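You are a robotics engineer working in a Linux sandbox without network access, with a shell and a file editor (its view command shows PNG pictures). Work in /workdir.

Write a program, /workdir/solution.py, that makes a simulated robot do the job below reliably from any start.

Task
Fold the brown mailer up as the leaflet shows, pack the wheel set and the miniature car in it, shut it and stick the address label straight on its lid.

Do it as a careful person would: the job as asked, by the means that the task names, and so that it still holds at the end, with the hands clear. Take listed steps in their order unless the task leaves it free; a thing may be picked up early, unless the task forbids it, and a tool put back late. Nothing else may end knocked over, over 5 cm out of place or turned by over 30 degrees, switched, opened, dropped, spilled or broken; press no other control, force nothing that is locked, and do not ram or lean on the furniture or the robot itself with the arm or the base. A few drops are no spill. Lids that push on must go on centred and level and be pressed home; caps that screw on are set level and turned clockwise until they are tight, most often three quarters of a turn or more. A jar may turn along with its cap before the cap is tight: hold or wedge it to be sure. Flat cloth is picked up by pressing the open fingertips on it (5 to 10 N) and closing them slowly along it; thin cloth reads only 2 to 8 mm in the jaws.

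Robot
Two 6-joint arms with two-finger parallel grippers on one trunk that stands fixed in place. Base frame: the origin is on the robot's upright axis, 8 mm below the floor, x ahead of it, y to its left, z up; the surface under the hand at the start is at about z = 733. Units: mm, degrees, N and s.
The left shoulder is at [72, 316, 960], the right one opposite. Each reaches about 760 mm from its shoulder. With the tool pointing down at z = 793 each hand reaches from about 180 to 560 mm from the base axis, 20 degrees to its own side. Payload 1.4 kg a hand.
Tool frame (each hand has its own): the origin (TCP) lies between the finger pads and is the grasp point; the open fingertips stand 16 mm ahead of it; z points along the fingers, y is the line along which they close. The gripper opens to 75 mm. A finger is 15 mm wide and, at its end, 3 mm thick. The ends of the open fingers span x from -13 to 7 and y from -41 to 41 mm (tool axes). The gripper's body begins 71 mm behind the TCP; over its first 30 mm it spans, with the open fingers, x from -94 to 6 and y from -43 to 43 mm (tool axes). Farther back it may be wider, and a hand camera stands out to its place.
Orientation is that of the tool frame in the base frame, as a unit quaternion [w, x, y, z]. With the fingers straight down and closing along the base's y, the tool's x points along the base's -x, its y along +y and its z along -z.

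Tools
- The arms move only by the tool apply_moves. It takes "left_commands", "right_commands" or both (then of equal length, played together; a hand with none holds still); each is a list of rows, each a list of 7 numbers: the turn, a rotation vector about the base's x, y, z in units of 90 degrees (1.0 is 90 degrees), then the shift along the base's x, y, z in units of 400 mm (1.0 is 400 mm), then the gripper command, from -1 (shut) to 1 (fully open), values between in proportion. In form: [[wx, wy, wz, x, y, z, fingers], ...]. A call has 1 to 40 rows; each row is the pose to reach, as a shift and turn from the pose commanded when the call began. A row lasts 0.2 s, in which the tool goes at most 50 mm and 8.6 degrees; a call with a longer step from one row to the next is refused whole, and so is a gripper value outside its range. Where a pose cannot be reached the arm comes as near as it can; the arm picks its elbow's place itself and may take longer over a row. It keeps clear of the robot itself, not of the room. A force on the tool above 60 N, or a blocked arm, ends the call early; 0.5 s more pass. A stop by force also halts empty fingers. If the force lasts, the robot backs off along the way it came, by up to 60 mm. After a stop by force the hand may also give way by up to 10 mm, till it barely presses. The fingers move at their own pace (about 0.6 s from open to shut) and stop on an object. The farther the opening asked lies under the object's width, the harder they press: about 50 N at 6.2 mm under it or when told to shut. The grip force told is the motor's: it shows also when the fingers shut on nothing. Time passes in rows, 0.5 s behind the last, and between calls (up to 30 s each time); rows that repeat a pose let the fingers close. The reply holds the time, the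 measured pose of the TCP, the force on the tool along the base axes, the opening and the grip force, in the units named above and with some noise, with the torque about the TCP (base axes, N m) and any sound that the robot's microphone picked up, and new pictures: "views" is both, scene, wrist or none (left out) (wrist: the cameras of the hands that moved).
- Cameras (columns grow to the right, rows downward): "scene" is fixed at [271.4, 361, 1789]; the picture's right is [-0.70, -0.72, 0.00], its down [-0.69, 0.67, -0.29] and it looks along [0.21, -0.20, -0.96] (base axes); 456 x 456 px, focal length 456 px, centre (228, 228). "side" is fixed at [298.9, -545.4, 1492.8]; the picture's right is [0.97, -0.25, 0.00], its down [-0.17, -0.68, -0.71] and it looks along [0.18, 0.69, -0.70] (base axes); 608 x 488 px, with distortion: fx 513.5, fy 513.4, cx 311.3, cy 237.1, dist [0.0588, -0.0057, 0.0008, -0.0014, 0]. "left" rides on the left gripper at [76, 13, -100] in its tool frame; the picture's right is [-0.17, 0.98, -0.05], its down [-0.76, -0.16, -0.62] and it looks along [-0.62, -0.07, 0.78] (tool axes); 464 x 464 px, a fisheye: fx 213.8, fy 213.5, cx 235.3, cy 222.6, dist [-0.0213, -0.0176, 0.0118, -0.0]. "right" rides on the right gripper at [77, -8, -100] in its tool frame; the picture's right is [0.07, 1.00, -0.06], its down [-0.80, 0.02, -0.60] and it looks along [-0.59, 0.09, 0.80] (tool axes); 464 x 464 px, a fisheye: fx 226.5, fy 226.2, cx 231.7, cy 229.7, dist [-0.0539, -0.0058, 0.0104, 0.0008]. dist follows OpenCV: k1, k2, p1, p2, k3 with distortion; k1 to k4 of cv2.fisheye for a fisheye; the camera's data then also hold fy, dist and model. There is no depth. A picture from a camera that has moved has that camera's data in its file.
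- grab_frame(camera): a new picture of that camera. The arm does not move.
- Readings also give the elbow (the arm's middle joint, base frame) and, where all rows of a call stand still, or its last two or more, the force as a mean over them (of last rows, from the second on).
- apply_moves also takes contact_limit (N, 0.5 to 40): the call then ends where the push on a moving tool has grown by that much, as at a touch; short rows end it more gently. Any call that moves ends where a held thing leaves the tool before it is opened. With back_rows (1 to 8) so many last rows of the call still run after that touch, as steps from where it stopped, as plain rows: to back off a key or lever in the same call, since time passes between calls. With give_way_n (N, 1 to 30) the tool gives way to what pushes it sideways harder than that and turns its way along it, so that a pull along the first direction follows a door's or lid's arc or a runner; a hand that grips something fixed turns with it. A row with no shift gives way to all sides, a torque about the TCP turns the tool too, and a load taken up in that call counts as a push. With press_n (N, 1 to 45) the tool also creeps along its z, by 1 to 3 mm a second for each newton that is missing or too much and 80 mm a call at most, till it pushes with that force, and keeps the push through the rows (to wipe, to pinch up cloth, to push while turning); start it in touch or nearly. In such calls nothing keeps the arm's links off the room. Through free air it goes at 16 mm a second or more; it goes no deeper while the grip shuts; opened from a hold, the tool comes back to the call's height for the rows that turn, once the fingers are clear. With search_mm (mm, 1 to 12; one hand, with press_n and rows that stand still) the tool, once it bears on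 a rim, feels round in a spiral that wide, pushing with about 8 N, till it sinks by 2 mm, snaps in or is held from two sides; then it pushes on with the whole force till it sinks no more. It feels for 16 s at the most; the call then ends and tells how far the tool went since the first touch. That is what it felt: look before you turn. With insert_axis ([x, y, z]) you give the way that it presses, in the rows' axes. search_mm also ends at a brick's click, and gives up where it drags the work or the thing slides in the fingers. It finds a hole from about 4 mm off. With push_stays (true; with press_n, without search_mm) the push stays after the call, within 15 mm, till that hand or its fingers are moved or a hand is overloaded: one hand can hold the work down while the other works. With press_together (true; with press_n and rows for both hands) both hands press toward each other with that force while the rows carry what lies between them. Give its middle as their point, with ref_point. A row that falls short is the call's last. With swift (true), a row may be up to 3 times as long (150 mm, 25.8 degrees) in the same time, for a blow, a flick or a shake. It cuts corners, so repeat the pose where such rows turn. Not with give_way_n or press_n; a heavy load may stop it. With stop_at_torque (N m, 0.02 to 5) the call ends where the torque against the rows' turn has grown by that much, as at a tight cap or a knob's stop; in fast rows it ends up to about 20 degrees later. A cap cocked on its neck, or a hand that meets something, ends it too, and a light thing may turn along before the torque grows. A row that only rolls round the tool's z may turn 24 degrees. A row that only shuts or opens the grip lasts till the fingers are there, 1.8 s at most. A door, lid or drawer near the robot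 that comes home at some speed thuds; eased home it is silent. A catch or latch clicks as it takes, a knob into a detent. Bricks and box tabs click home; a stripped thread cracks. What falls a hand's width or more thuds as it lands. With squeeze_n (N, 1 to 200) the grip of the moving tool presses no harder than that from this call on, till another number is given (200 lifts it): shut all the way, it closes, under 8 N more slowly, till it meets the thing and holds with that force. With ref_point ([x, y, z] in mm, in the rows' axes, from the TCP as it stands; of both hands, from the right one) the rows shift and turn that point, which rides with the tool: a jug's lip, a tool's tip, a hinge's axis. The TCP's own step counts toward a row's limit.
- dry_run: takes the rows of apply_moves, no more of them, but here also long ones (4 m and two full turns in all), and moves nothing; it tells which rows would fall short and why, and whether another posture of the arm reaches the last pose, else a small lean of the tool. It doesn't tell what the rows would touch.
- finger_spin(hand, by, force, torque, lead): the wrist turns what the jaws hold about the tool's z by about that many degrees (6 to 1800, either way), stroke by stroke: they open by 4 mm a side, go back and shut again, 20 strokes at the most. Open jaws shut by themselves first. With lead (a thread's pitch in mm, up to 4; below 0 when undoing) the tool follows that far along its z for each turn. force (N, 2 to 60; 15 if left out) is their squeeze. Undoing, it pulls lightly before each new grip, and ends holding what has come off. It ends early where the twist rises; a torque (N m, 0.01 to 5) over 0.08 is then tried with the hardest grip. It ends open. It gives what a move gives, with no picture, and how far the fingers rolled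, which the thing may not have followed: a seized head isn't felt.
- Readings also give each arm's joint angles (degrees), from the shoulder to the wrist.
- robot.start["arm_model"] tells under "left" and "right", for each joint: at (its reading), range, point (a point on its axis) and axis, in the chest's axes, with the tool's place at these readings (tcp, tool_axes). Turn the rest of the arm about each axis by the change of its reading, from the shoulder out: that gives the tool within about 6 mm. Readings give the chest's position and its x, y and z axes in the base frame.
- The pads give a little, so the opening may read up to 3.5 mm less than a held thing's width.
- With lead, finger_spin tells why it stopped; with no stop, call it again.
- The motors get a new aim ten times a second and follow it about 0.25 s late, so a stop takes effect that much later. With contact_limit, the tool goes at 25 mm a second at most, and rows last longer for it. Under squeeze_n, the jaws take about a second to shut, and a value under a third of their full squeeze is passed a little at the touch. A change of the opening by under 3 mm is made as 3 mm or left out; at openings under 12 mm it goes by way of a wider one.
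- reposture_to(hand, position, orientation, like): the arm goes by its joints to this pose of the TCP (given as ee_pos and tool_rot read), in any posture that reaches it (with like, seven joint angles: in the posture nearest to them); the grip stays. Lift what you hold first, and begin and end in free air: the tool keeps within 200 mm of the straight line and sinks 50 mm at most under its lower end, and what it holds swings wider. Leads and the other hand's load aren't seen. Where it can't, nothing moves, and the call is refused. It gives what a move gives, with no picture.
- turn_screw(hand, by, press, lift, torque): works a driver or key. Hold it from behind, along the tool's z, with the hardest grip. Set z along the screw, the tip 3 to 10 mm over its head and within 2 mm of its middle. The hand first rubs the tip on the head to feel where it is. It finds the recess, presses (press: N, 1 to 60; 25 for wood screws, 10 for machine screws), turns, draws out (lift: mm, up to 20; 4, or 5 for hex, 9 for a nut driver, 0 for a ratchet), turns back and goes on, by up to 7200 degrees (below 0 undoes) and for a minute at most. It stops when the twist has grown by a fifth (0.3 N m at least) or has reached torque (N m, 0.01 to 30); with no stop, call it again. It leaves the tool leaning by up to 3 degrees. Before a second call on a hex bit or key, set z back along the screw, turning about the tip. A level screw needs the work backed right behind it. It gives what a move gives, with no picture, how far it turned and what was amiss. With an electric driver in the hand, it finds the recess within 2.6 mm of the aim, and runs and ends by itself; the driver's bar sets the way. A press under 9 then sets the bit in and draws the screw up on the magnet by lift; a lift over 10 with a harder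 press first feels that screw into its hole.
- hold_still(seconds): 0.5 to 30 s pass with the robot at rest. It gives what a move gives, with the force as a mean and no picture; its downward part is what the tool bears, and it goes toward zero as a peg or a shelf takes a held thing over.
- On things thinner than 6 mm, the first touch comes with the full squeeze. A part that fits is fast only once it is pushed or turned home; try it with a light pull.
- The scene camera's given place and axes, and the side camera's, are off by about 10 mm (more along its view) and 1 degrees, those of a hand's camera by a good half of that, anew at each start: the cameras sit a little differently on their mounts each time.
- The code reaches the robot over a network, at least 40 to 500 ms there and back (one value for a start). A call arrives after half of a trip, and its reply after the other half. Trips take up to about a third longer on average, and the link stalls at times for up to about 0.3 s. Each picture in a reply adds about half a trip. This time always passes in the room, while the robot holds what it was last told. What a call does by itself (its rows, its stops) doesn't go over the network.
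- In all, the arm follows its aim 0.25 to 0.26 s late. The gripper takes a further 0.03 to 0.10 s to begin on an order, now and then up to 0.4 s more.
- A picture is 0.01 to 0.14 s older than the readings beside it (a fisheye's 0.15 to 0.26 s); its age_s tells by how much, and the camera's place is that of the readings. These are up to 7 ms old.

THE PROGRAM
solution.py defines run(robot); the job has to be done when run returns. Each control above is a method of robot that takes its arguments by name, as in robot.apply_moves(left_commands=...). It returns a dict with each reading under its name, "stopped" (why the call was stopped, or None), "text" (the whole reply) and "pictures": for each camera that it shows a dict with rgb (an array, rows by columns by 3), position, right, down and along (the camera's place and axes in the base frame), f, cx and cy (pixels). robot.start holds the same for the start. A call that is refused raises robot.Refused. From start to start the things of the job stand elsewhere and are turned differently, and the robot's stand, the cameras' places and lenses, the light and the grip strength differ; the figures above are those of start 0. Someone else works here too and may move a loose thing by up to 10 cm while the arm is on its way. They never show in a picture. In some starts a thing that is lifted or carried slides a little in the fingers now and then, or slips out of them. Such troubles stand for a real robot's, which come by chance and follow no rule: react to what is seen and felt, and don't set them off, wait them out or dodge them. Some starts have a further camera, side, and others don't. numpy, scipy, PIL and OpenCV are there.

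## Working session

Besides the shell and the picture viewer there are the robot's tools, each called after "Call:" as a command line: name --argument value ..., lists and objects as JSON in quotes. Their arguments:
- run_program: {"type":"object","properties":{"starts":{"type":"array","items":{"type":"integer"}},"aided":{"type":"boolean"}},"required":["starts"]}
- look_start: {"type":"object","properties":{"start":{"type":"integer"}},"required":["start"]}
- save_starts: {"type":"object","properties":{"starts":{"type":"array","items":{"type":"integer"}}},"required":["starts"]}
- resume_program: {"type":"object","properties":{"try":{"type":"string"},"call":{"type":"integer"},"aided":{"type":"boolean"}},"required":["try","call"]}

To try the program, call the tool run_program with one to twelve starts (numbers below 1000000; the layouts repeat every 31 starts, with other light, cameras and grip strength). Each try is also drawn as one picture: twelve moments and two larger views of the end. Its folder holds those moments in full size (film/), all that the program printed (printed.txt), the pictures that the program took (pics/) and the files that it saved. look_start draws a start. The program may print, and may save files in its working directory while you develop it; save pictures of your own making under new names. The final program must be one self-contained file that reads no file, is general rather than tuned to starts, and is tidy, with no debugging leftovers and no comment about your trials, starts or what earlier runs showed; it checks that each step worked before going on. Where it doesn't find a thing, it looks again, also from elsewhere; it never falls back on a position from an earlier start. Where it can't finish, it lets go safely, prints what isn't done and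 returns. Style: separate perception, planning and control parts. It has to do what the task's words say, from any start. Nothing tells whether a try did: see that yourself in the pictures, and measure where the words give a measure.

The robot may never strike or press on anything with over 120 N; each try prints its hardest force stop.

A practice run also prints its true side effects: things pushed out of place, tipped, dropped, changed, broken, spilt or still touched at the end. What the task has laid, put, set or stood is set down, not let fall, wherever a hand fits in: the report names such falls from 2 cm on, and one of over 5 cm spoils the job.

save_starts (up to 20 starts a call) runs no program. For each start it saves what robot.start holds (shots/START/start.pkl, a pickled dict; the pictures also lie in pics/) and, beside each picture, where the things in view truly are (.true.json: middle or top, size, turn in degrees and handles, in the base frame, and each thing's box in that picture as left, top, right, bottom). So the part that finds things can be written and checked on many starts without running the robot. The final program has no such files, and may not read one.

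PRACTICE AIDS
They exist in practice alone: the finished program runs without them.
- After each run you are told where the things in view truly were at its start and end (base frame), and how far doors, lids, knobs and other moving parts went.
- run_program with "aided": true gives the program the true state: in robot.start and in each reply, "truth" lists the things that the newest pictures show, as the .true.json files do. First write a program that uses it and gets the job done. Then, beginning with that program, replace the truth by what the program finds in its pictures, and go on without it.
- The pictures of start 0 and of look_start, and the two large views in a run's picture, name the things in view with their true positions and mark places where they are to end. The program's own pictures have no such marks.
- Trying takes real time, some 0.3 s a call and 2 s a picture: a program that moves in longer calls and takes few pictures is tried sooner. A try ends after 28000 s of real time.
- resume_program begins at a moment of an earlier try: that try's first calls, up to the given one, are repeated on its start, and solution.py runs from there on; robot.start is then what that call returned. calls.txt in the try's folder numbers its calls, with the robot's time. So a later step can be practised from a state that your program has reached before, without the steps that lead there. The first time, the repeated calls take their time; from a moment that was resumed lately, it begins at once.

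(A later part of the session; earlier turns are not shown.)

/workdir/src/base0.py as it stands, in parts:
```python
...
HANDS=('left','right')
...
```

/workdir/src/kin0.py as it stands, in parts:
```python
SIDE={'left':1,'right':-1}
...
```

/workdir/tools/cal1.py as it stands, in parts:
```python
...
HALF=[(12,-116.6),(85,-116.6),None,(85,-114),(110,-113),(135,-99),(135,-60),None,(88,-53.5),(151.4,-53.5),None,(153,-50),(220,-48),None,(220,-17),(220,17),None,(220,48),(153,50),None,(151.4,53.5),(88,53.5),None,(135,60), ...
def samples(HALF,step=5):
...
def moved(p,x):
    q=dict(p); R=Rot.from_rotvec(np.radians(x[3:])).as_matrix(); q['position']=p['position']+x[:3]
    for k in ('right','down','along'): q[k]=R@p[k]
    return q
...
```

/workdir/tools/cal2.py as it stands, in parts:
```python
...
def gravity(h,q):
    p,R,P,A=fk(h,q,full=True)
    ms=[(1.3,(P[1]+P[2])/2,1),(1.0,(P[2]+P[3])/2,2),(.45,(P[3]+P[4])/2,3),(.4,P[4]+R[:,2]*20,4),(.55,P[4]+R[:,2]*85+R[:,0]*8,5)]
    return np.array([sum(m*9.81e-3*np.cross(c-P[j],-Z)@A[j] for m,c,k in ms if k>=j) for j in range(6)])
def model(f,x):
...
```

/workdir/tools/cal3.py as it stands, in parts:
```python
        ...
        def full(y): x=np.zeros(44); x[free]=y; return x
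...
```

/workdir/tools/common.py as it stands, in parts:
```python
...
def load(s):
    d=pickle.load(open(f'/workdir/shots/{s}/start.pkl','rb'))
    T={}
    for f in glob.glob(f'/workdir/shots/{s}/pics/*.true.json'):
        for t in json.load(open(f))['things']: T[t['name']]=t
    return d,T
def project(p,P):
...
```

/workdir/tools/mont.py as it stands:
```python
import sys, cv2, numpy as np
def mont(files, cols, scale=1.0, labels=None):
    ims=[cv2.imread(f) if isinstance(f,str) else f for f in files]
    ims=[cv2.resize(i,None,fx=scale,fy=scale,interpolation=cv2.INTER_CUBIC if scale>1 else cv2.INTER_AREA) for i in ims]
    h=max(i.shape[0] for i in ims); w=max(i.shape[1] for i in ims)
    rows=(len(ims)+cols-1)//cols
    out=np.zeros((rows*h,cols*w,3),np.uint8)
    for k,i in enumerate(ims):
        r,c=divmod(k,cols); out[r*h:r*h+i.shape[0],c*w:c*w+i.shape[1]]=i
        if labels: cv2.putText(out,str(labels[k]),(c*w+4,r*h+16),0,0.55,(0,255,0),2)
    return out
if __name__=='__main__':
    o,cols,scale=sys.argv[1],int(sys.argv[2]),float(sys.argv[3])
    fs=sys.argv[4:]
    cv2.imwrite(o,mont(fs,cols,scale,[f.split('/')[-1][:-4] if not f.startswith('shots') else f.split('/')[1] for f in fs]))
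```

View /workdir/v/a.png

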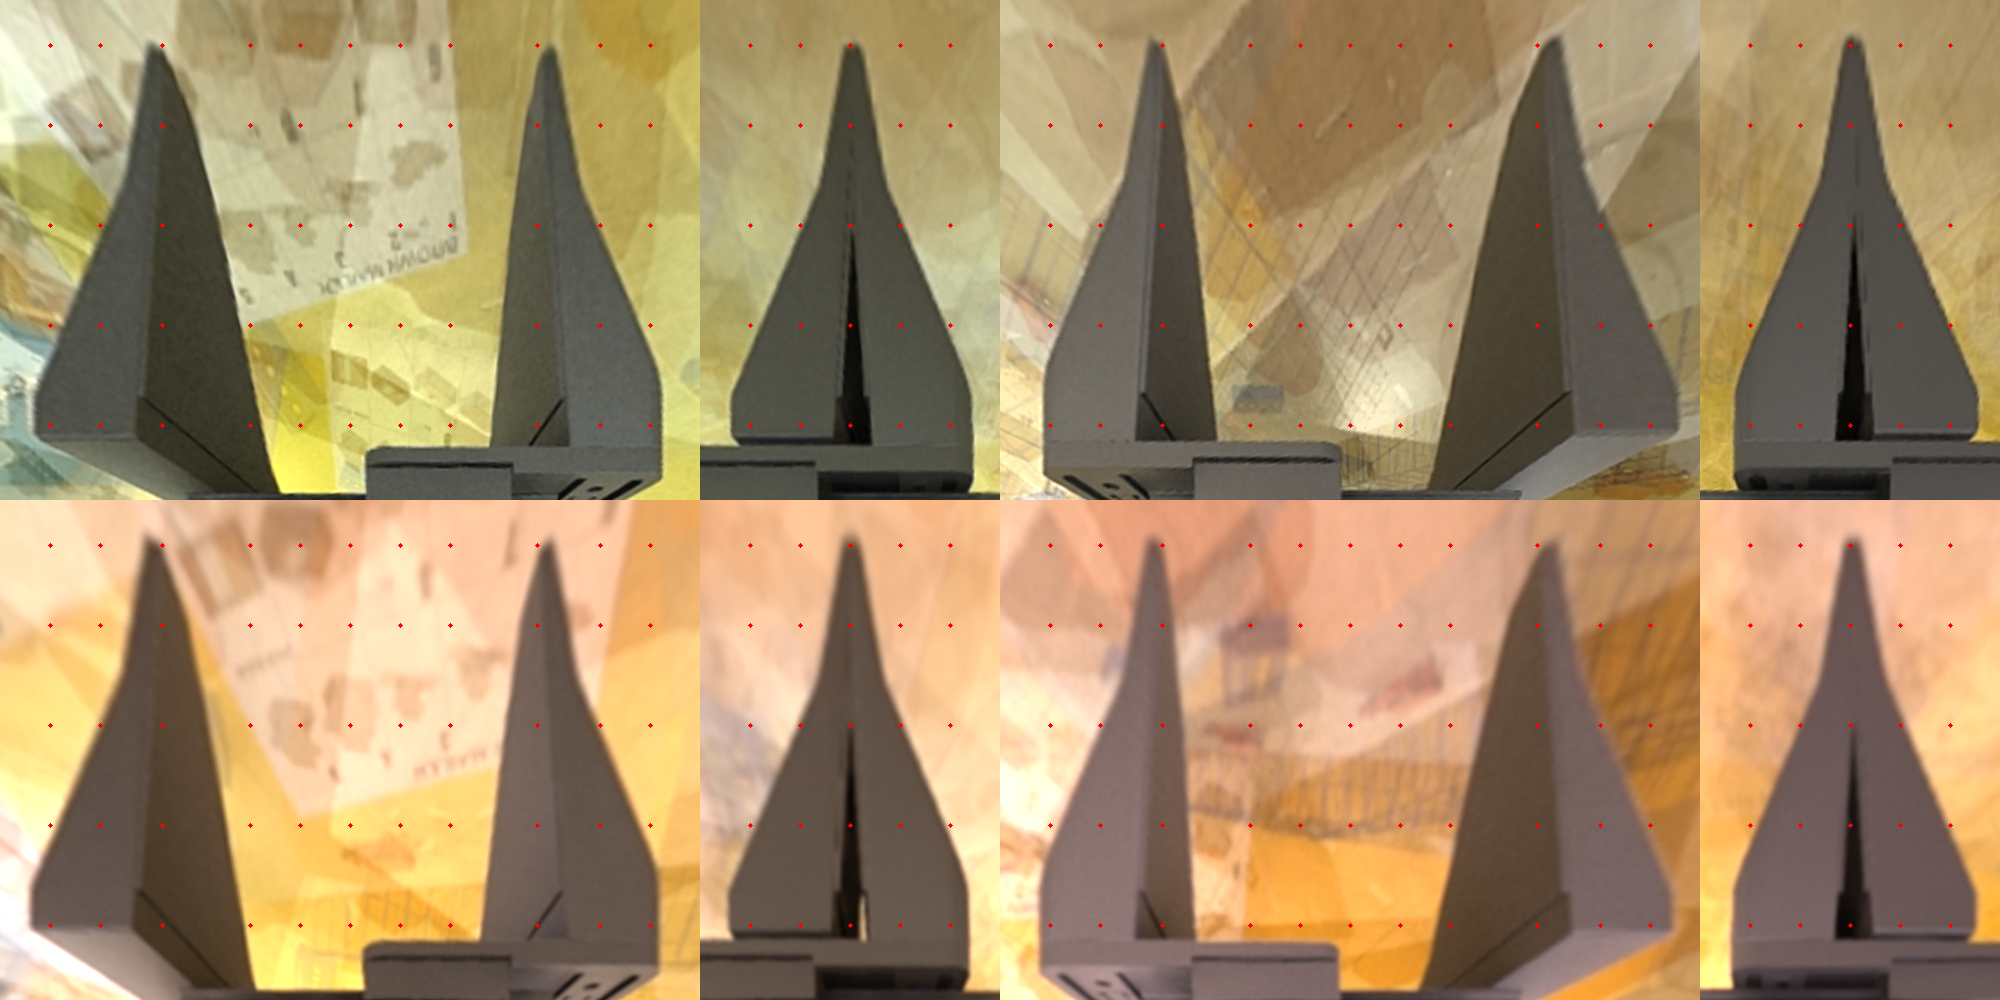

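```bash
cd /workdir; cat > tools/cal4.py <<'E'
import sys; runs=sys.argv[1:]; sys.argv=['x']; exec(open('/workdir/tools/cal2.py').read())
def model2(f,x):
    c,pt,Rt,loc=model(f,x[:42]); B=Rot.from_rotvec(np.radians([x[42],x[43],0])).as_matrix(); o=np.array([60,300*SIDE[f['h']],900])
    c['position']=o+B@(c['position']-o)
    for k in ('right','down','along'): c[k]=B@c[k]
    return c,o+B@(pt-o),B@Rt,loc
segs=[(np.array(a,float),np.array(b,float)) for a,b in zip(HALF[:-1],HALF[1:]) if a and b]
P0,N0=samples(HALF); W=np.zeros((len(P0),2*len(segs)))
for i,p in enumerate(P0):
    q=np.array([abs(p[0]),p[1]])
    for k,(a,b) in enumerate(segs):
        t=(q-a)@(b-a)/((b-a)@(b-a))
        if 0<=t<=1 and np.linalg.norm(a+t*(b-a)-q)<.01: W[i,2*k]=1-t;W[i,2*k+1]=t
sets=[]
for run in runs:
  for h in HANDS:
    F=[f for f in pickle.load(open(f'runs/{run}/fits.pkl','rb')) if f['h']==h]
    for k,f in enumerate(F): f['g']=gravity(h,f['q']); f['dir']=np.tanh((f['q']-F[k-1]['q'])/2)*(k>0)
    sets.append((run,h,F))
NS=W.shape[1]+2
def r1(F,x,s):
    o=[]
    for f in F:
        Pw=f['Pw']+((W@s[:-2])[:,None]*N0)[f['idx']]@f['R'].T
        Pw[:,2]+=s[-2]*(Pw[:,2]<f['c'][2])
        o.append(((project(model2(f,x)[0],Pw)-f['e'])*f['n']).sum(1)+s[-1])
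    return np.concatenate(o)
for tilt,intr in ((1,1e-3),(1,1),(1e-3,1e-3)):
    sig=np.r_[[2]*6,[5]*3,[.6]*3,[1,.2,.2,1,1,1],[.2]*6,[.2]*6,[6]*3,[1e-3]*6,[intr]*3,tilt,tilt]
    xs=[np.zeros(44) for _ in sets]; s=np.zeros(NS)
    for it in range(6):
        n=44*len(sets)+NS; H=np.zeros((n,n)); g=np.zeros(n); med=[]
        for i,(run,h,F) in enumerate(sets):
            r=r1(F,xs[i],s); J=np.array([(r1(F,xs[i]+e*1e-3,s)-r)/1e-3 for e in np.eye(44)]+[(r1(F,xs[i],s+e*1e-3)-r)/1e-3 for e in np.eye(NS)]).T
            w=1/(1+(r/(.5 if it>1 else 20))**2); ix=np.r_[44*i:44*i+44,n-NS:n]; H[np.ix_(ix,ix)]+=J.T@(J*w[:,None]); g[ix]+=J.T@(w*r); med.append(np.median(abs(r)))
        pr=np.r_[np.tile(1/sig**2,len(sets)),np.ones(NS)*4]; v=np.r_[np.concatenate(xs),s]; v-=np.linalg.solve(H+np.diag(pr),g+pr*v)
        xs=list(v[:-NS].reshape(-1,44)); s=v[-NS:]
    print('tilt',tilt,'intr',intr,np.array(med),'bias',s[-2:])
    for x in xs: print(x[:12],x[30:33],x[39:])
for k,(a,b) in enumerate(segs): print(a,b,s[2*k:2*k+2],end='; ')
print()
for x in xs: print(x[12:18],x[18:24],x[24:30])
pickle.dump({(r,h):x for (r,h,F),x in zip(sets,xs)},open('cal_off.pkl','wb'))
E
time python3 tools/cal4.py 004_start8 004_start18
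```

```text
tilt 1 intr 0.001 [0.24 0.26 0.22 0.22] bias [ 0.11 -0.07]
[ 0.25 -0.16 -0.02  0.82  0.25  1.79 -2.77  2.53  1.79  0.1  -0.39 -0.23] [ 3.04  2.22 -3.47] [-0.    0.    0.   -0.14 -0.57]
[-0.02  0.73 -0.2  -0.42  0.44 -1.51 -0.94 -2.14 -0.14 -0.53 -0.09 -0.14] [-0.37  1.77  0.13] [ 0.    0.    0.   -0.14 -0.75]
[-0.47  0.24 -0.48 -0.68 -2.06  2.43  1.93 -6.1  -5.85  0.17  0.03  0.  ] [-3.36  4.16 -1.09] [-0.    0.    0.    0.32 -0.84]
[ 0.66 -0.06  0.2  -3.81  2.15 -0.08  5.25 -5.38 -0.92 -0.15 -0.11  0.14] [-13.76   0.14   1.72] [ 0.    0.    0.    0.49 -0.86]
tilt 1 intr 1 [0.23 0.26 0.21 0.23] bias [ 0.11 -0.1 ]
[ 0.25 -0.14 -0.03  0.81  0.27  1.91 -2.89  2.85  1.73 -0.08 -0.49 -0.24] [ 3.1   2.2  -3.42] [-0.01  0.85  0.45 -0.15 -0.56]
[-0.02  0.62 -0.21 -0.34  0.45 -1.58 -0.67 -2.   -0.64 -0.65 -0.17 -0.15] [-0.35  1.81 -0.37] [ 0.24  0.41  0.56 -0.1  -0.8 ]
[-0.48  0.25 -0.49 -0.66 -2.06  2.48  1.62 -5.88 -6.24  0.12 -0.2  -0.01] [-3.4   4.13 -1.41] [ 0.06  0.45  1.04  0.27 -0.91]
[ 0.65 -0.17  0.19 -3.73  2.15 -0.13  5.53 -5.21 -1.37 -0.24 -0.16  0.12] [-13.82   0.21   1.22] [ 0.25  0.47  0.48  0.54 -0.92]
tilt 0.001 intr 0.001 [0.26 0.31 0.31 0.27] bias [0.35 0.03]
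[ 0.33 -0.57  0.17  0.82  0.31  1.79 -2.03  2.58  1.08  0.11 -0.49 -0.19] [ 4.26  3.19 -2.06] [-0.  0. -0.  0. -0.]
[ 0.02  0.49 -0.23 -0.48  0.6  -1.63 -0.41 -1.81 -0.56 -0.51 -0.15 -0.13] [0.76 0.3  2.42] [ 0.  0. -0. -0. -0.]
[-0.41 -0.2  -0.27 -0.84 -1.93  2.25  2.59 -6.69 -6.18  0.14 -0.03  0.01] [-1.74  6.64  1.34] [-0.  0.  0.  0. -0.]
[ 0.74 -1.31  0.7  -3.76  2.21 -0.06  6.22 -5.34 -1.88 -0.11 -0.23  0.14] [-11.55   0.41   2.87] [ 0.  0. -0. -0. -0.]
[  12.  -116.6] [  85.  -116.6] [ 0.12 -0.15]; [  85. -114.] [ 110. -113.] [ 0.64 -0.17]; [ 110. -113.] [135. -99.] [-0.04 -0.2 ]; [135. -99.] [135. -60.] [0.44 0.45]; [ 88.  -53.5] [151.4 -53.5] [0.16 1.26]; [153. -50.] [220. -48.] [ 0.78 -0.35]; [220. -17.] [220.  17.] [0.28 0.13]; [220.  48.] [153.  50.] [0.07 0.95]; [151.4  53.5] [88.  53.5] [1.43 0.18]; [135.  60.] [135.  99.] [-0.05 -0.31]; [135.  99.] [110. 113.] [-0.45 -0.36]; [110. 113.] [ 92.  113.7] [-0.24 -0.12]; [ 90. 122.] [100. 127.] [0.15 0.1 ]; [100. 127.] [110. 135.] [-0.02 -0.15]; [110. 135.] [120. 146.] [-0.16 -0.29]; [120. 146.] [131. 161.] [-0.41 -0.62]; [131. 161.] [131. 192.] [ 0.   -0.05]; [131. 192.] [ 77. 212.] [1.14 0.5 ]; [ 72.5 222. ] [ 72.5 254. ] [-0.24 -0.21]; [ 50. 276.] [  0. 276.] [-0.92 -0.94]; 
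[ 0.    0.06 -0.05  0.13 -0.82  0.16] [ 0.   -0.01  0.    0.21  0.21  0.1 ] [-0.12  0.02  0.06  0.02 -0.09 -0.06]
[ 0.   -0.01  0.12 -0.08  0.81  0.09] [ 0.    0.   -0.    0.1  -0.08  0.09] [-0.13 -0.07 -0.14 -0.2  -0.1  -0.06]
[ 0.    0.05  0.05  0.69  0.22 -0.12] [ 0.   -0.   -0.   -0.02  0.14 -0.11] [-0.16  0.02  0.07  0.06 -0.   -0.09]
[ 0.    0.08  0.02  0.26 -0.18 -0.13] [ 0.   -0.01  0.01  0.14  0.13 -0.07] [-0.11  0.01  0.   -0.08 -0.08 -0.14]
real	0m24.423s
user	0m31.820s
sys	0m0.100s
```

```bash
cd /workdir; mkdir -p old; cat > src/10_geometry.py <<'E'
import cv2
import numpy as np
from scipy.optimize import least_squares
from scipy.spatial.transform import Rotation

# =====================================================================================================
# Geometry
# =====================================================================================================

X, Y, Z = np.eye(3)
LEFT, RIGHT = 'left', 'right'
HANDS = (LEFT, RIGHT)
SIDE = {LEFT: 1, RIGHT: -1}
OTHER = {LEFT: RIGHT, RIGHT: LEFT}


class Failure(Exception):
    """A step that could not be done."""


def vec(*values):
    return np.array(values, float)


def unit(v):
    v = np.asarray(v, float)
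    return v / (np.linalg.norm(v, axis=-1, keepdims=True) + 1e-12)


def cos(degrees):
    return np.cos(np.radians(degrees))


def sin(degrees):
    return np.sin(np.radians(degrees))


def bearing(v):
    return np.degrees(np.arctan2(v[1], v[0]))


def wrap(degrees, period=360.0):
    return (degrees + period / 2) % period - period / 2


def turn(rotation_vector):
    """Rotation matrix of a rotation vector in degrees."""
    return cv2.Rodrigues(np.radians(np.asarray(rotation_vector, float)))[0]


def turn_vector(matrix):
    return np.degrees(Rotation.from_matrix(matrix).as_rotvec())


class Pose:
    """A rigid transform; `pose @ x` applies it to another pose or to points."""

    def __init__(self, p=(0, 0, 0), R=None):
        self.p = np.array(p, float)
        self.R = np.eye(3) if R is None else R

    def __matmul__(self, other):
        if isinstance(other, Pose):
            return Pose(self.R @ other.p + self.p, self.R @ other.R)
        return np.asarray(other, float) @ self.R.T + self.p

    def inverse(self):
        return Pose(-self.R.T @ self.p, self.R.T)

    def shifted(self, by):
        return Pose(self.p + by, self.R)

    def toward(self, other, share):
        return Pose(self.p + share * (other.p - self.p), turn(share * turn_vector(other.R @ self.R.T)) @ self.R)

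    def gap(self, other):
        """Distance and angle to another pose."""
        return np.linalg.norm(other.p - self.p), np.linalg.norm(turn_vector(other.R @ self.R.T))

    @property
    def yaw(self):
        return bearing(self.R[:, 0])


def level_pose(x, y, z, yaw):
    return Pose((x, y, z), turn(yaw * Z))

E
cat > src/20_arm.py <<'E'

# =====================================================================================================
# Models: the arms
# =====================================================================================================

SHOULDER_OFFSET, UPPER_ARM, FOREARM, FOREARM_OFFSET, WRIST = 20.0, 264.1, 245.0, 59.9, 73.8
WRIST_TO_TCP = vec(44.0, 0, 166.5)
TCP_TO_TIP = vec(0, 0, 16.0)
JOINT_RANGE = np.array([[-148, 173], [-88, 118], [2, 175], [-88, 88], [2, 178], [-118, 118]], float)
STRETCHED_ELBOW = 20.0
OPEN = 75.0


def arm_foot(hand):
    return vec(60, 300 * SIDE[hand], 960)


def arm_chain(hand, q):
    """Pose of the TCP, and a point and the axis of each joint, at the joint angles q."""
    s = SIDE[hand]
    r1 = turn(-s * q[0] * Z)
    r2, r3, r4 = (r1 @ turn(pitch * Y) for pitch in np.cumsum(q[1:4]))
    r5 = r4 @ turn(-s * (q[4] - 90) * X)
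    r6 = r5 @ turn(-s * q[5] * Z)
    points = np.cumsum([arm_foot(hand), r1[:, 0] * SHOULDER_OFFSET, r2[:, 2] * UPPER_ARM,
                        r3 @ (-FOREARM_OFFSET, 0, FOREARM), r4[:, 2] * WRIST, np.zeros(3)], axis=0)
    axes = np.array([-s * Z, r1[:, 1], r1[:, 1], r1[:, 1], -s * r4[:, 0], -s * r5[:, 2]])
    return Pose(points[4] + r6 @ WRIST_TO_TCP, r6), points, axes


def arm_joints(hand, tcp):
    """Joint angles that give this pose of the TCP; an elbow angle under its range means too far."""
    s = SIDE[hand]
    wrist = tcp.p - tcp.R @ WRIST_TO_TCP - arm_foot(hand)
    yaw = np.arctan2(wrist[1], wrist[0])
    m = turn(-np.degrees(yaw) * Z) @ tcp.R
    pitch = np.arctan2(m[0, 2], m[2, 2]) % (2 * np.pi)
    out = np.hypot(wrist[0], wrist[1]) - SHOULDER_OFFSET - WRIST * np.sin(pitch)
    up = wrist[2] - WRIST * np.cos(pitch)
    fore = np.hypot(FOREARM, FOREARM_OFFSET)
    stretch = (out ** 2 + up ** 2 - UPPER_ARM ** 2 - fore ** 2) / (2 * UPPER_ARM * fore)
    bend = np.arccos(np.clip(stretch, -1, 1))
    shoulder = np.arctan2(out, up) - np.arctan2(fore * np.sin(bend), UPPER_ARM + fore * np.cos(bend))
    elbow = bend + np.arctan2(FOREARM_OFFSET, FOREARM) - max(stretch - 1, 0)
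    return np.degrees([-s * yaw, shoulder, elbow, pitch - shoulder - elbow,
                       np.pi / 2 + s * np.arcsin(np.clip(m[1, 2], -1, 1)), -s * np.arctan2(m[1, 0], m[1, 1])])


def gravity_torques(hand, q):
    """Rough torque of the arm's own weight at each joint, N m."""
    tcp, points, axes = arm_chain(hand, q)
    centres = np.vstack([(points[1:4] + points[2:5]) / 2, points[4] + 20 * tcp.R[:, 2], points[4] + 85 * tcp.R[:, 2]])
    weights = vec(1.3, 1.0, 0.45, 0.4, 0.55) * 9.81e-3
    carried = np.arange(1, 6)[None, :] >= np.arange(6)[:, None]
    levers = ((centres[None] - points[:, None]) * (carried * weights)[..., None]).sum(axis=1)
    return levers[:, 0] * axes[:, 1] - levers[:, 1] * axes[:, 0]


class ArmErrors:
    """How an arm and its camera truly stand, against what its motors read."""

    OFFSET, SAG, PLAY, FOOT, LEAN, EYE = (slice(a, b) for a, b in ((0, 6), (6, 12), (12, 18), (18, 21), (21, 23), (23, 29)))
    TYPICAL = np.r_[np.zeros(6), 0, 0.05, 0.05, 0.25, 0.1, 0, 0.13, 0.0, 0.0, 0.05, 0.07, 0.09, np.zeros(11)]
    SPREAD = np.r_[0.7, 0.7, 0.7, 2.5, 2.5, 2.5, 1e-3, 0.04, 0.06, 0.3, 0.4, 1e-3, np.full(6, 0.06),
                   6, 6, 6, 0.6, 0.6, 4, 4, 4, 0.35, 0.35, 0.35]

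    def __init__(self, hand, values=None):
        self.hand = hand
        self.values = self.TYPICAL.copy() if values is None else values
        lean = turn(np.r_[self.values[self.LEAN], 0])
        self.foot = Pose(arm_foot(hand) - lean @ arm_foot(hand) + self.values[self.FOOT], lean)
        self.eye = Pose(self.values[self.EYE][:3], turn(self.values[self.EYE][3:]))

    def joint_errors(self, load, heading):
        return self.values[self.OFFSET] + self.values[self.SAG] * load - self.values[self.PLAY] * heading

    def true_tcp(self, q, heading, load=None):
        """True pose of the TCP at read joint angles; heading is the way each joint last moved."""
        load = gravity_torques(self.hand, q) if load is None else load
        return self.foot @ arm_chain(self.hand, q + self.joint_errors(load, heading))[0]

    def true_joints(self, tip):
        return arm_joints(self.hand, self.foot.inverse() @ tip @ Pose(-TCP_TO_TIP))

    def joint_margin(self, tip):
        """Degrees that are left to the nearest joint limit with the fingertips at this pose."""
        q = self.true_joints(tip) - self.values[self.OFFSET]
        return min((q - JOINT_RANGE[:, 0]).min(), (JOINT_RANGE[:, 1] - q).min(), q[2] - STRETCHED_ELBOW)

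E
cat > src/60_control.py <<'E'

# =====================================================================================================
# Control
# =====================================================================================================

ROW_TIME, MAX_ROWS = 0.2, 40
FAST, BRISK, SLOW, CREEP = 200.0, 100.0, 45.0, 20.0


class Hand:
    """One arm: what it was told and what it reads. Poses are those of the point between the fingertips."""

    def __init__(self, name, reply):
        self.name = name
        self.errors = ArmErrors(name)
        self.friction = vec(0.17, 0.32, 0.35, 0.3, 0.28, 0.22)
        self.heading = np.zeros(6)
        self.read(reply)
        self.grip = min(self.width, OPEN)
        self.take_reading_as_aim()

    def read(self, reply):
        w, x, y, z = reply[self.name + '_tool_rot']
        self.reading = Pose(reply[self.name + '_ee_pos'], Rotation.from_quat([x, y, z, w]).as_matrix())
        self.q = arm_joints(self.name, self.reading)
        self.width = reply[self.name + '_grip_width']
        self.force = np.array(reply[self.name + '_contact_force'])

    def take_reading_as_aim(self):
        self.command = self.reading
        self.aim = self.tip

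    @property
    def tip(self):
        return self.errors.true_tcp(self.q, self.heading) @ Pose(TCP_TO_TIP)

    def row_to(self, tip, grip, origin):
        """The row that takes the fingertips on to a true pose, leading each joint by its friction."""
        q = self.errors.true_joints(tip)
        self.heading = np.clip(self.heading + (q - self.errors.true_joints(self.aim)) / 0.2, -1, 1)
        q = q - self.errors.joint_errors(gravity_torques(self.name, q), self.heading) + self.friction * self.heading
        self.aim, self.grip, self.command = tip, grip, arm_chain(self.name, q)[0]
        row = np.r_[turn_vector(self.command.R @ origin.R.T) / 90, (self.command.p - origin.p) / 400,
                    np.clip(2 * grip / OPEN - 1, -1, 1)]
        return row.tolist()


class Arms:
    """Plays fingertip paths on one or both arms."""

    def __init__(self, robot):
        self.robot = robot
        self.hands = {name: Hand(name, robot.start) for name in HANDS}

    def __getitem__(self, name):
        return self.hands[name]

    def move(self, paths, speed=BRISK, rest=0, **options):
        """paths: per hand a list of poses or (pose, opening) pairs; the lists are played in step."""
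        steps = self.sample(paths, speed, rest)
        views = options.pop('views', None)
        for first in range(0, len(steps), MAX_ROWS):
            if views and first + MAX_ROWS >= len(steps):
                options['views'] = views
            reply = self.play(steps[first:first + MAX_ROWS], options)
            if reply['stopped']:
                break
        return reply

    def sample(self, paths, speed, rest):
        now = {name: (self[name].aim, self[name].grip) for name in paths}
        steps = []
        for index in range(max(map(len, paths.values()))):
            goal, count = dict(now), 1
            for name, path in paths.items():
                if index < len(path):
                    goal[name] = path[index] if isinstance(path[index], tuple) else (path[index], now[name][1])
                distance, angle = now[name][0].gap(goal[name][0])
                count = max(count, distance / (speed * ROW_TIME), angle / min(7.0, speed * ROW_TIME * 0.6))
            count = int(np.ceil(count - 1e-6))
            steps += [{name: (now[name][0].toward(goal[name][0], k / count),
                              now[name][1] + (goal[name][1] - now[name][1]) * k / count) for name in paths}
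                      for k in range(1, count + 1)]
            now = goal
        return steps + steps[-1:] * rest

    def play(self, steps, options):
        rows = {}
        for name in steps[0]:
            origin = self[name].command
            rows[name + '_commands'] = [self[name].row_to(*step[name], origin) for step in steps]
        reply = self.robot.apply_moves(**rows, **options)
        for hand in self.hands.values():
            hand.read(reply)
        if reply['stopped']:
            for name in steps[0]:
                self[name].take_reading_as_aim()
        return reply

E
cat > src/dev.py <<'E'

# ---- practice harness -------------------------------------------------------------------------------
import pickle, os, sys, time, io, contextlib, traceback
np.set_printoptions(precision=1, suppress=True, linewidth=220)
SHORT={'back wall':'B','front wall':'F','lid':'lid','tuck flap':'flap'}
for _n,_s in (('left','l'),('right','r')):
    SHORT.update({_n+' back ear':_s+'be',_n+' front ear':_s+'fe',_n+' outer wall':_s+'O',_n+' wall top':_s+'T',_n+' inner wall':_s+'I',_n+' lid wing':_s+'W'})
def truth_of(reply):
    T={t['name']:t for t in reply.get('truth',[])}
    ang={SHORT[n[13:]]:t['now'] for n,t in T.items() if 'now' in t and n[13:] in SHORT}
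    return T,ang
def truth_line(reply):
    T,ang=truth_of(reply); m=T.get('brown mailer')
    return ('box %s %.0f t%d '%([int(x) for x in m['centre']],m['yaw'],m.get('tilt',0)) if m else '')+' '.join('%s=%.0f'%(k,ang[k]) for k in SHORT.values() if abs(ang.get(k,0))>=1)
class Tap:
    def __init__(s,robot):
        s._r=robot; s.start=robot.start; s.Refused=robot.Refused; s.n=0; s.last=robot.start; s.f=open('calls.pkl','wb'); pickle.dump(('start',{},robot.start),s.f)
    def __getattr__(s,name):
        def call(**kw):
            r=getattr(s._r,name)(**kw); s.n+=1; s.last=r
            pickle.dump((name,kw,r),s.f); s.f.flush()
            if r.get('stopped'): print('#%d STOPPED'%s.n,r['stopped'])
            extra=[l for l in r['text'].split('\n') if not l.startswith(('t:','left_','right_','chest','left joints allow','right joints allow','taken'))]
            if extra: print('#%d'%s.n,extra)
            return r
        return call
def harness(body):
    def run(robot):
        with open('out.txt','w',buffering=1) as f, contextlib.redirect_stdout(f):
            try: body(Tap(robot))
            except Exception: traceback.print_exc(file=f)
    return run
E
cat > exp/e3.py <<'E'
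def offline(arms,run):
    cal=pickle.load(open('/workdir/cal_off.pkl','rb'))
    for h in HANDS:
        x=cal[(run,h)]; arms[h].errors=ArmErrors(h,np.r_[x[:6]+x[18:24]*[0,1,1,0,0,0],x[12:18],-x[24:30],x[30:33],x[42:44],x[6:12]]); arms[h].take_reading_as_aim()
def tool(p,x_dir,lean=(0,0,0)):
    x=unit(x_dir); return Pose(p,turn(lean)@np.array([x,np.cross(-Z,x),-Z]).T)
@harness
def run(robot):
    arms=Arms(robot); offline(arms,'004_start18')
    box=level_pose(426.3,40.8,730.7,-85.2); zt=729.2
    def show(tag,h): print('#%d'%robot.n,tag,'aim',box.inverse()@arms[h].aim.p,'err',box.R.T@(arms[h].tip.p-arms[h].aim.p),'F',box.R.T@arms[h].force,'w',arms[h].width,truth_line(robot.last))
    P=vec(400,340,zt)
    arms.move({LEFT:[(tool(P+60*Z,-X),0)]},FAST)
    for lean in [(0,0,0),(0,15,0),(0,30,0),(0,40,0),(0,-15,0),(0,-30,0),(0,-45,0),(0,-55,0),(0,-62,0),(20,0,0),(40,0,0),(55,0,0),(65,0,0),(72,0,0),(-30,0,0),(-55,0,0),(-70,0,0),(0,0,0)]:
        t=tool(P,-X,lean)
        if arms[LEFT].errors.joint_margin(t)<2: print('skip',lean); continue
        arms.move({LEFT:[arms[LEFT].aim.shifted(35*Z),t.shifted(25*Z)]},BRISK)
        arms.move({LEFT:[t.shifted(-6*Z)]},SLOW,rest=2); show(str(lean),LEFT)
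    for d in (10,15,25):
        arms.move({LEFT:[t.shifted(-d*Z)]},SLOW,rest=3); show('press',LEFT)
    arms.move({LEFT:[t.shifted(-d*Z)]},SLOW,rest=15); show('press',LEFT)
    arms.move({LEFT:[t.shifted(40*Z)]},BRISK); show('up',LEFT)
    # right hand holds the base, left lifts the left wall
    hold=box@tool((40,0,1.5),(-1,-1,0),(0,25,0))
    arms.move({RIGHT:[(hold.shifted(40*Z),0)]},FAST); arms.move({RIGHT:[hold.shifted(-15*Z)]},SLOW,rest=2); show('hold',RIGHT)
    robot.grab_frame(camera='scene')
    def T(u,w): return box@tool((u,0,w),(0,-1,0),(0,-30,0))
    arms.move({LEFT:[T(-240,30)]}); arms.move({LEFT:[T(-235,-3)]},SLOW); show('down',LEFT)
    for u,w in [(-222,-3),(-214,-3),(-212,4),(-210,12),(-206,24),(-198,40),(-185,55),(-165,60),(-140,55),(-110,50),(-90,50)]:
        arms.move({LEFT:[T(u,w)]},SLOW); show('lift',LEFT)
    robot.grab_frame(camera='side'); print(truth_line(robot.last)); show('R',RIGHT)
    arms.move({LEFT:[T(-220,50)]},SLOW); show('released',LEFT)
    for k in range(3):
        robot.hold_still(seconds=[2,8,25][k]); print(truth_line(robot.last))
    robot.grab_frame(camera='side'); print(truth_line(robot.last))
E
cat > mk.sh <<'E'
#!/bin/bash
cd /workdir; cat src/[0-9]*.py src/dev.py "$@" > solution.py; python3 -m py_compile solution.py
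E
chmod +x mk.sh; ./mk.sh exp/e3.py
```

```text
(no output)
```

Call:
run_program --starts '[18]' --aided true

```text
start 18: the program ran to its end; ended at 153 s after 58 calls; force stops 0; side effects: swap box is still touched; picture: runs/005_start18/film.png
truly, at the start (base frame, mm): brown mailer middle [426.0, 41.0, 731.0], turned -85.0 degrees; wheel set middle [647.0, 199.0, 738.0], turned -141.0 degrees; brown mailer inside top [430.0, 41.0, 733.0], turned -85.0 degrees; miniature car middle [641.0, 394.0, 740.0], turned 3.0 degrees; address label middle [585.0, -258.0, 805.0], turned -67.0 degrees; brown mailer right front ear middle [352.0, -74.0, 731.0], turned to -0.0 degrees (shut 90.0, open 0.0); brown mailer left front ear middle [334.0, 142.0, 731.0], turned to -0.0 degrees (shut 90.0, open 0.0); brown mailer left wall top middle [414.0, 195.0, 731.0], turned to 0.0 degrees (shut 90.0, open 0.0); brown mailer left outer wall middle [417.0, 160.0, 731.0], turned to -0.0 degrees (shut 90.0, open 0.0); brown mailer left inner wall middle [411.0, 229.0, 731.0], turned to 0.0 degrees (shut 90.0, open 0.0); brown mailer front wall middle [342.0, 34.0, 731.0], turned to -0.0 degrees (shut 90.0, open 0.0); brown mailer right outer wall middle [436.0, -79.0, 731.0], turned to -0.0 degrees (shut 90.0, open 0.0); brown mailer right wall top middle [439.0, -114.0, 731.0], turned to 0.0 degrees (shut 90.0, open 0.0); brown mailer right inner wall middle [442.0, -148.0, 731.0], turned to 0.0 degrees (shut 90.0, open 0.0); brown mailer left back ear middle [501.0, 156.0, 731.0], turned to 0.0 degrees (shut 90.0, open 0.0); brown mailer right back ear middle [519.0, -61.0, 731.0], turned to 0.0 degrees (shut 90.0, open 0.0)
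truly, at the end (base frame, mm): brown mailer middle [439.0, 43.0, 731.0], turned -84.0 degrees; wheel set middle [655.0, 204.0, 738.0], turned -142.0 degrees; brown mailer inside top [443.0, 43.0, 733.0], turned -84.0 degrees; miniature car middle [641.0, 394.0, 740.0], turned 3.0 degrees; address label middle [585.0, -258.0, 805.0], turned -67.0 degrees; brown mailer left inner wall middle [418.0, 231.0, 732.0], turned to 0.0 degrees (shut 90.0, open 0.0); brown mailer right outer wall middle [452.0, -76.0, 731.0], turned to 0.0 degrees (shut 90.0, open 0.0); brown mailer front wall middle [354.0, 34.0, 732.0], turned to 0.0 degrees (shut 90.0, open 0.0); brown mailer left wall top middle [422.0, 197.0, 732.0], turned to 0.0 degrees (shut 90.0, open 0.0); brown mailer right front ear middle [367.0, -74.0, 732.0], turned to 0.0 degrees (shut 90.0, open 0.0); brown mailer back wall middle [523.0, 52.0, 731.0], turned to -0.0 degrees (shut 90.0, open 0.0); brown mailer right wall top middle [456.0, -111.0, 732.0], turned to 0.0 degrees (shut 90.0, open 0.0); brown mailer right back ear middle [534.0, -56.0, 732.0], turned to 0.0 degrees (shut 90.0, open 0.0); brown mailer left outer wall middle [426.0, 162.0, 732.0], turned to 0.2 degrees (shut 90.0, open 0.0); brown mailer right inner wall middle [459.0, -145.0, 732.0], turned to -0.0 degrees (shut 90.0, open 0.0); brown mailer left front ear middle [344.0, 142.0, 732.0], turned to 0.0 degrees (shut 90.0, open 0.0)
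truly, parts that move: brown mailer right front ear turns from 90 (shut) to 0 (open) degrees: -0 at the start, -0 to -0 on the way, 0 at the end; brown mailer left front ear turns from 90 (shut) to 0 (open) degrees: -0 at the start, -0 to -0 on the way, 0 at the end; brown mailer left wall top turns from 90 (shut) to 0 (open) degrees: 0 at the start, 0 to 0 on the way, 0 at the end; brown mailer left outer wall turns from 90 (shut) to 0 (open) degrees: -0 at the start, -0 to 0.2 on the way, 0.2 at the end; brown mailer left inner wall turns from 90 (shut) to 0 (open) degrees: 0 at the start, 0 to 0 on the way, 0 at the end; brown mailer front wall turns from 90 (shut) to 0 (open) degrees: -0 at the start, -0 to -0 on the way, 0 at the end; brown mailer right outer wall turns from 90 (shut) to 0 (open) degrees: -0 at the start, -0 to -0 on the way, 0 at the end; brown mailer right wall top turns from 90 (shut) to 0 (open) degrees: 0 at the start, 0 to 0 on the way, 0 at the end
```

```bash
cd /workdir; cat $(ls -d runs/* | tail -1)/out.txt
```

```text
#3 (0, 0, 0) aim [-300.4   -1.2   -7.5] err [-1.3 -0.2  5.2] F [ 0.4 -0.7  5.2] w 0.0 box [426, 41, 731] -85 t0 
#5 (0, 15, 0) aim [-300.4   -1.2   -7.5] err [0.8 0.2 7. ] F [-0.3  0.3  6. ] w 0.0 box [426, 41, 731] -85 t0 
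#7 (0, 30, 0) aim [-300.4   -1.2   -7.5] err [-0.1  1.8  8.7] F [-0.8  1.1  4.1] w 0.0 box [426, 41, 731] -85 t0 
skip (0, 40, 0)
#9 (0, -15, 0) aim [-300.4   -1.2   -7.5] err [-0.1 -1.3  7. ] F [ 1.2 -3.   9.5] w 0.0 box [426, 41, 731] -85 t0 
#11 (0, -30, 0) aim [-300.4   -1.2   -7.5] err [-0.4 -0.6  8.4] F [ 0.  -6.6 15.5] w 0.0 box [426, 41, 731] -85 t0 
#13 (0, -45, 0) aim [-300.4   -1.2   -7.5] err [-0.1 -1.1  9.8] F [ -1.3 -15.2  23.9] w 0.0 box [426, 41, 731] -85 t0 
#15 (0, -55, 0) aim [-300.4   -1.2   -7.5] err [-1.   1.5 10.4] F [  0.2 -11.1  12.6] w 0.0 box [426, 41, 731] -85 t0 
skip (0, -62, 0)
#17 (20, 0, 0) aim [-300.4   -1.2   -7.5] err [ 0.3 -1.   6.1] F [-0.  -0.3  5.1] w 0.0 box [426, 41, 731] -85 t0 
#19 (40, 0, 0) aim [-300.4   -1.2   -7.5] err [0.5 2.  6.8] F [ 0.7 -1.2  4.2] w 0.0 box [426, 41, 731] -85 t0 
#21 (55, 0, 0) aim [-300.4   -1.2   -7.5] err [1.1 1.4 7. ] F [ 0.4 -1.7  3.9] w 0.0 box [426, 41, 731] -85 t0 
#23 (65, 0, 0) aim [-300.4   -1.2   -7.5] err [1.2 2.4 8.6] F [-0.7 -1.5  3.5] w 0.0 box [427, 41, 732] -86 t0 
#25 ['the left forearm leant on something, up to 15 N']
#25 (72, 0, 0) aim [-300.4   -1.2   -7.5] err [ 7.7 17.5 28.1] F [-1.9 -0.7  4.5] w 0.0 box [441, 36, 732] -86 t0 
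#26 ['the left forearm leant on something, up to 15 N']
#27 (-30, 0, 0) aim [-300.4   -1.2   -7.5] err [-0.3  1.9  6.6] F [-1.3 -0.6  5. ] w 0.0 box [431, 38, 732] -85 t0 
#29 (-55, 0, 0) aim [-300.4   -1.2   -7.5] err [-0.5  1.3  7.1] F [ 0.5 -1.5  3.2] w 0.0 box [431, 38, 732] -85 t0 
skip (-70, 0, 0)
#31 (0, 0, 0) aim [-300.4   -1.2   -7.5] err [-0.2 -0.4  5.2] F [-0.6 -0.1  6.1] w 0.0 box [431, 38, 732] -85 t0 
#32 press aim [-300.4   -1.2  -11.5] err [-0.3 -0.3  9.1] F [0.2 0.1 7.3] w 0.0 box [431, 38, 732] -85 t0 
#33 press aim [-300.4   -1.2  -16.5] err [-0.3 -0.3 13.9] F [ 0.5 -0.9  9.3] w 0.0 box [431, 38, 732] -85 t0 
#34 press aim [-300.4   -1.2  -26.5] err [-0.2 -0.3 23.4] F [ 0.5 -2.8 14.4] w 0.0 box [431, 38, 732] -85 t0 
#35 press aim [-300.4   -1.2  -26.5] err [-0.2 -0.3 23.4] F [ 0.5 -3.7 14.8] w 0.0 box [431, 38, 732] -85 t0 
#36 up aim [-300.4   -1.2   38.5] err [ 0.   0.6 -0.4] F [-0.2  0.4 -0.9] w 0.0 box [431, 38, 732] -85 t0 
#38 hold aim [ 40.    0.  -13.5] err [-5.8  4.9 17.7] F [ 0.2 -1.3  4.1] w 0.0 box [436, 47, 731] -85 t0 
#41 down aim [-235.   -0.   -3.] err [ 0.7 -0.6  2. ] F [-2.2  0.2  6.4] w 0.0 box [436, 47, 731] -85 t0 
#42 lift aim [-222.   -0.   -3.] err [-8.9  0.6  2.9] F [-5.7  2.   2.8] w 0.0 box [436, 47, 731] -85 t0 
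#43 lift aim [-214.    0.   -3.] err [-10.7   2.3   2.7] F [-4.9  1.1  2.7] w 0.0 box [437, 46, 731] -85 t0 
#44 lift aim [-212.   -0.    4.] err [-9.9 -0.8 -3.6] F [-3.2  1.  -1.3] w 0.0 box [438, 43, 731] -84 t0 
#45 lift aim [-210.    0.   12.] err [-1.  -1.3 -2.1] F [-0.1  0.7 -0.4] w 0.0 box [439, 43, 731] -84 t0 
#46 lift aim [-206.    0.   24.] err [-1.2 -3.7 -1.8] F [-0.4  0.1 -1.7] w 0.0 box [439, 43, 731] -84 t0 
#47 lift aim [-198.    0.   40.] err [-0.8 -2.2 -1.1] F [-0.7  0.8 -0.5] w 0.0 box [439, 43, 731] -84 t0 
#48 lift aim [-185.   -0.   55.] err [-1.7  0.9 -0.3] F [ 0.8  2.4 -1.5] w 0.0 box [439, 43, 731] -84 t0 
#49 lift aim [-165.    0.   60.] err [-0.   3.3  0.5] F [ 0.2  1.5 -0.2] w 0.0 box [439, 43, 731] -84 t0 
#50 lift aim [-140.    0.   55.] err [0.4 2.1 0.3] F [-0.6 -3.5  1.4] w 0.0 box [439, 43, 731] -84 t0 
#51 lift aim [-110.   -0.   50.] err [0.5 1.4 0.3] F [-1.3 -2.2  0.1] w 0.0 box [439, 43, 731] -84 t0 
#52 lift aim [-90.   0.  50.] err [0.4 0.6 0.3] F [-0.  -1.5  0.1] w 0.0 box [439, 43, 731] -84 t0 
box [439, 43, 731] -84 t0 
#53 R aim [ 40.    0.  -13.5] err [-4.1  6.6 17.7] F [ 0.7 -2.1  3.6] w 0.0 box [439, 43, 731] -84 t0 
#54 released aim [-220.    0.   50.] err [-0.3 -0.3  0. ] F [ 1.  -3.2  1. ] w 0.0 box [439, 43, 731] -84 t0 
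box [439, 43, 731] -84 t0 
box [439, 43, 731] -84 t0 
box [439, 43, 731] -84 t0 
box [439, 43, 731] -84 t0 
```

```bash
cd /workdir; cat > tools/ana.py <<'E'
import glob,sys
for _f in sorted(glob.glob('/workdir/src/[0-9]*.py'))+['/workdir/src/dev.py']: exec(compile(open(_f).read(),_f,'exec'))
sys.path.insert(0,'/workdir/tools')
from mont import mont
def rundir(run): return sorted(glob.glob(f'/workdir/runs/{run}*'))[-1]
def calls(run):
    f=open(rundir(run)+'/calls.pkl','rb'); o=[]
    while True:
        try: o.append(pickle.load(f))
        except EOFError: return o
E
python3 - <<'E'
exec(open('/workdir/tools/ana.py').read())
C=calls('005'); h=LEFT; H=Hand(h,C[0][2]); cmd=H.reading; D=[];T=[]
for name,kw,r in C[1:]:
    if h+'_commands' in kw:
        row=np.array(kw[h+'_commands'][-1]); cmd=Pose(cmd.p+row[3:6]*400,turn(row[:3]*90)@cmd.R); H.read(r)
        tcp,P,A=arm_chain(h,H.q); tau=-(np.cross(A,tcp.p-P)@H.force/1000+A@r[h+'_torque'])
        D.append(arm_joints(h,cmd)-H.q); T.append(tau)
D=np.array(D);T=np.array(T); np.set_printoptions(precision=2)
for j in range(6):
    k=np.polyfit(np.radians(D[:,j]),T[:,j],1); print(j,k,np.std(T[:,j]-np.polyval(k,np.radians(D[:,j]))),D[:,j].min(),D[:,j].max())
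for i in (2,12,24,30,31,32,33,34,35): print(D[i],T[i])
E
P=runs/005_start18/pics; ls $P; python3 tools/mont.py v/a.png 3 1 $(ls $P/*_s*.png | tail -3)
```

```text
0 [72.88 -0.  ] 0.3340920433214486 -0.5509784380420033 1.164782526350085
1 [47.22  0.09] 0.8161714795437459 -0.5913757244436404 4.6335500123978335
2 [73.31  0.03] 0.5758011714014366 -1.6321702889122776 0.9689387926034527
3 [ 8.9  -0.18] 0.48608101309151835 -4.3166680505410255 1.4247435766655627
4 [12.21 -0.05] 0.1472317358131854 -1.9409211602903866 0.6037351492447556
5 [8. 0.] 0.06790664526773095 -0.6470964216580981 1.05658716262964
[-0.09  1.19  0.26 -1.    0.08  0.  ] [-0.06  1.5   0.43 -0.42  0.06 -0.09]
[ 0.17  3.33 -1.22 -2.    0.4   0.32] [ 0.56  3.95 -2.59  0.13 -0.13  0.04]
[ 0.16  4.63  0.73 -1.93  0.08  0.42] [ 0.69  0.95 -0.3  -0.96 -0.41  0.37]
[ 0.19  1.09  0.42 -1.22  0.3   0.37] [ 0.22  1.91  0.79 -0.33 -0.09  0.03]
[ 0.21  1.67  0.48 -1.86  0.3   0.38] [-0.11  2.34  1.05 -0.33 -0.02  0.04]
[ 0.21  2.39  0.53 -2.63  0.3   0.38] [-0.16  2.75  0.9  -0.68  0.02 -0.02]
[ 0.2   3.75  0.74 -4.32  0.29  0.26] [-0.17  3.98  0.83 -1.39 -0.01  0.03]
[ 0.2   3.75  0.74 -4.32  0.29  0.26] [-0.14  3.97  0.6  -1.55 -0.06 -0.02]
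[ 0.06 -0.39 -0.32  0.43  0.08  0.24] [ 0.08 -0.18  0.06  0.18 -0.02 -0.02]
000_left.json
000_left.png
000_right.json
000_right.png
000_scene.json
000_scene.png
000_side.json
000_side.png
053_scene.json
053_scene.png
070_side.json
070_side.png
078_side.json
078_side.png
```

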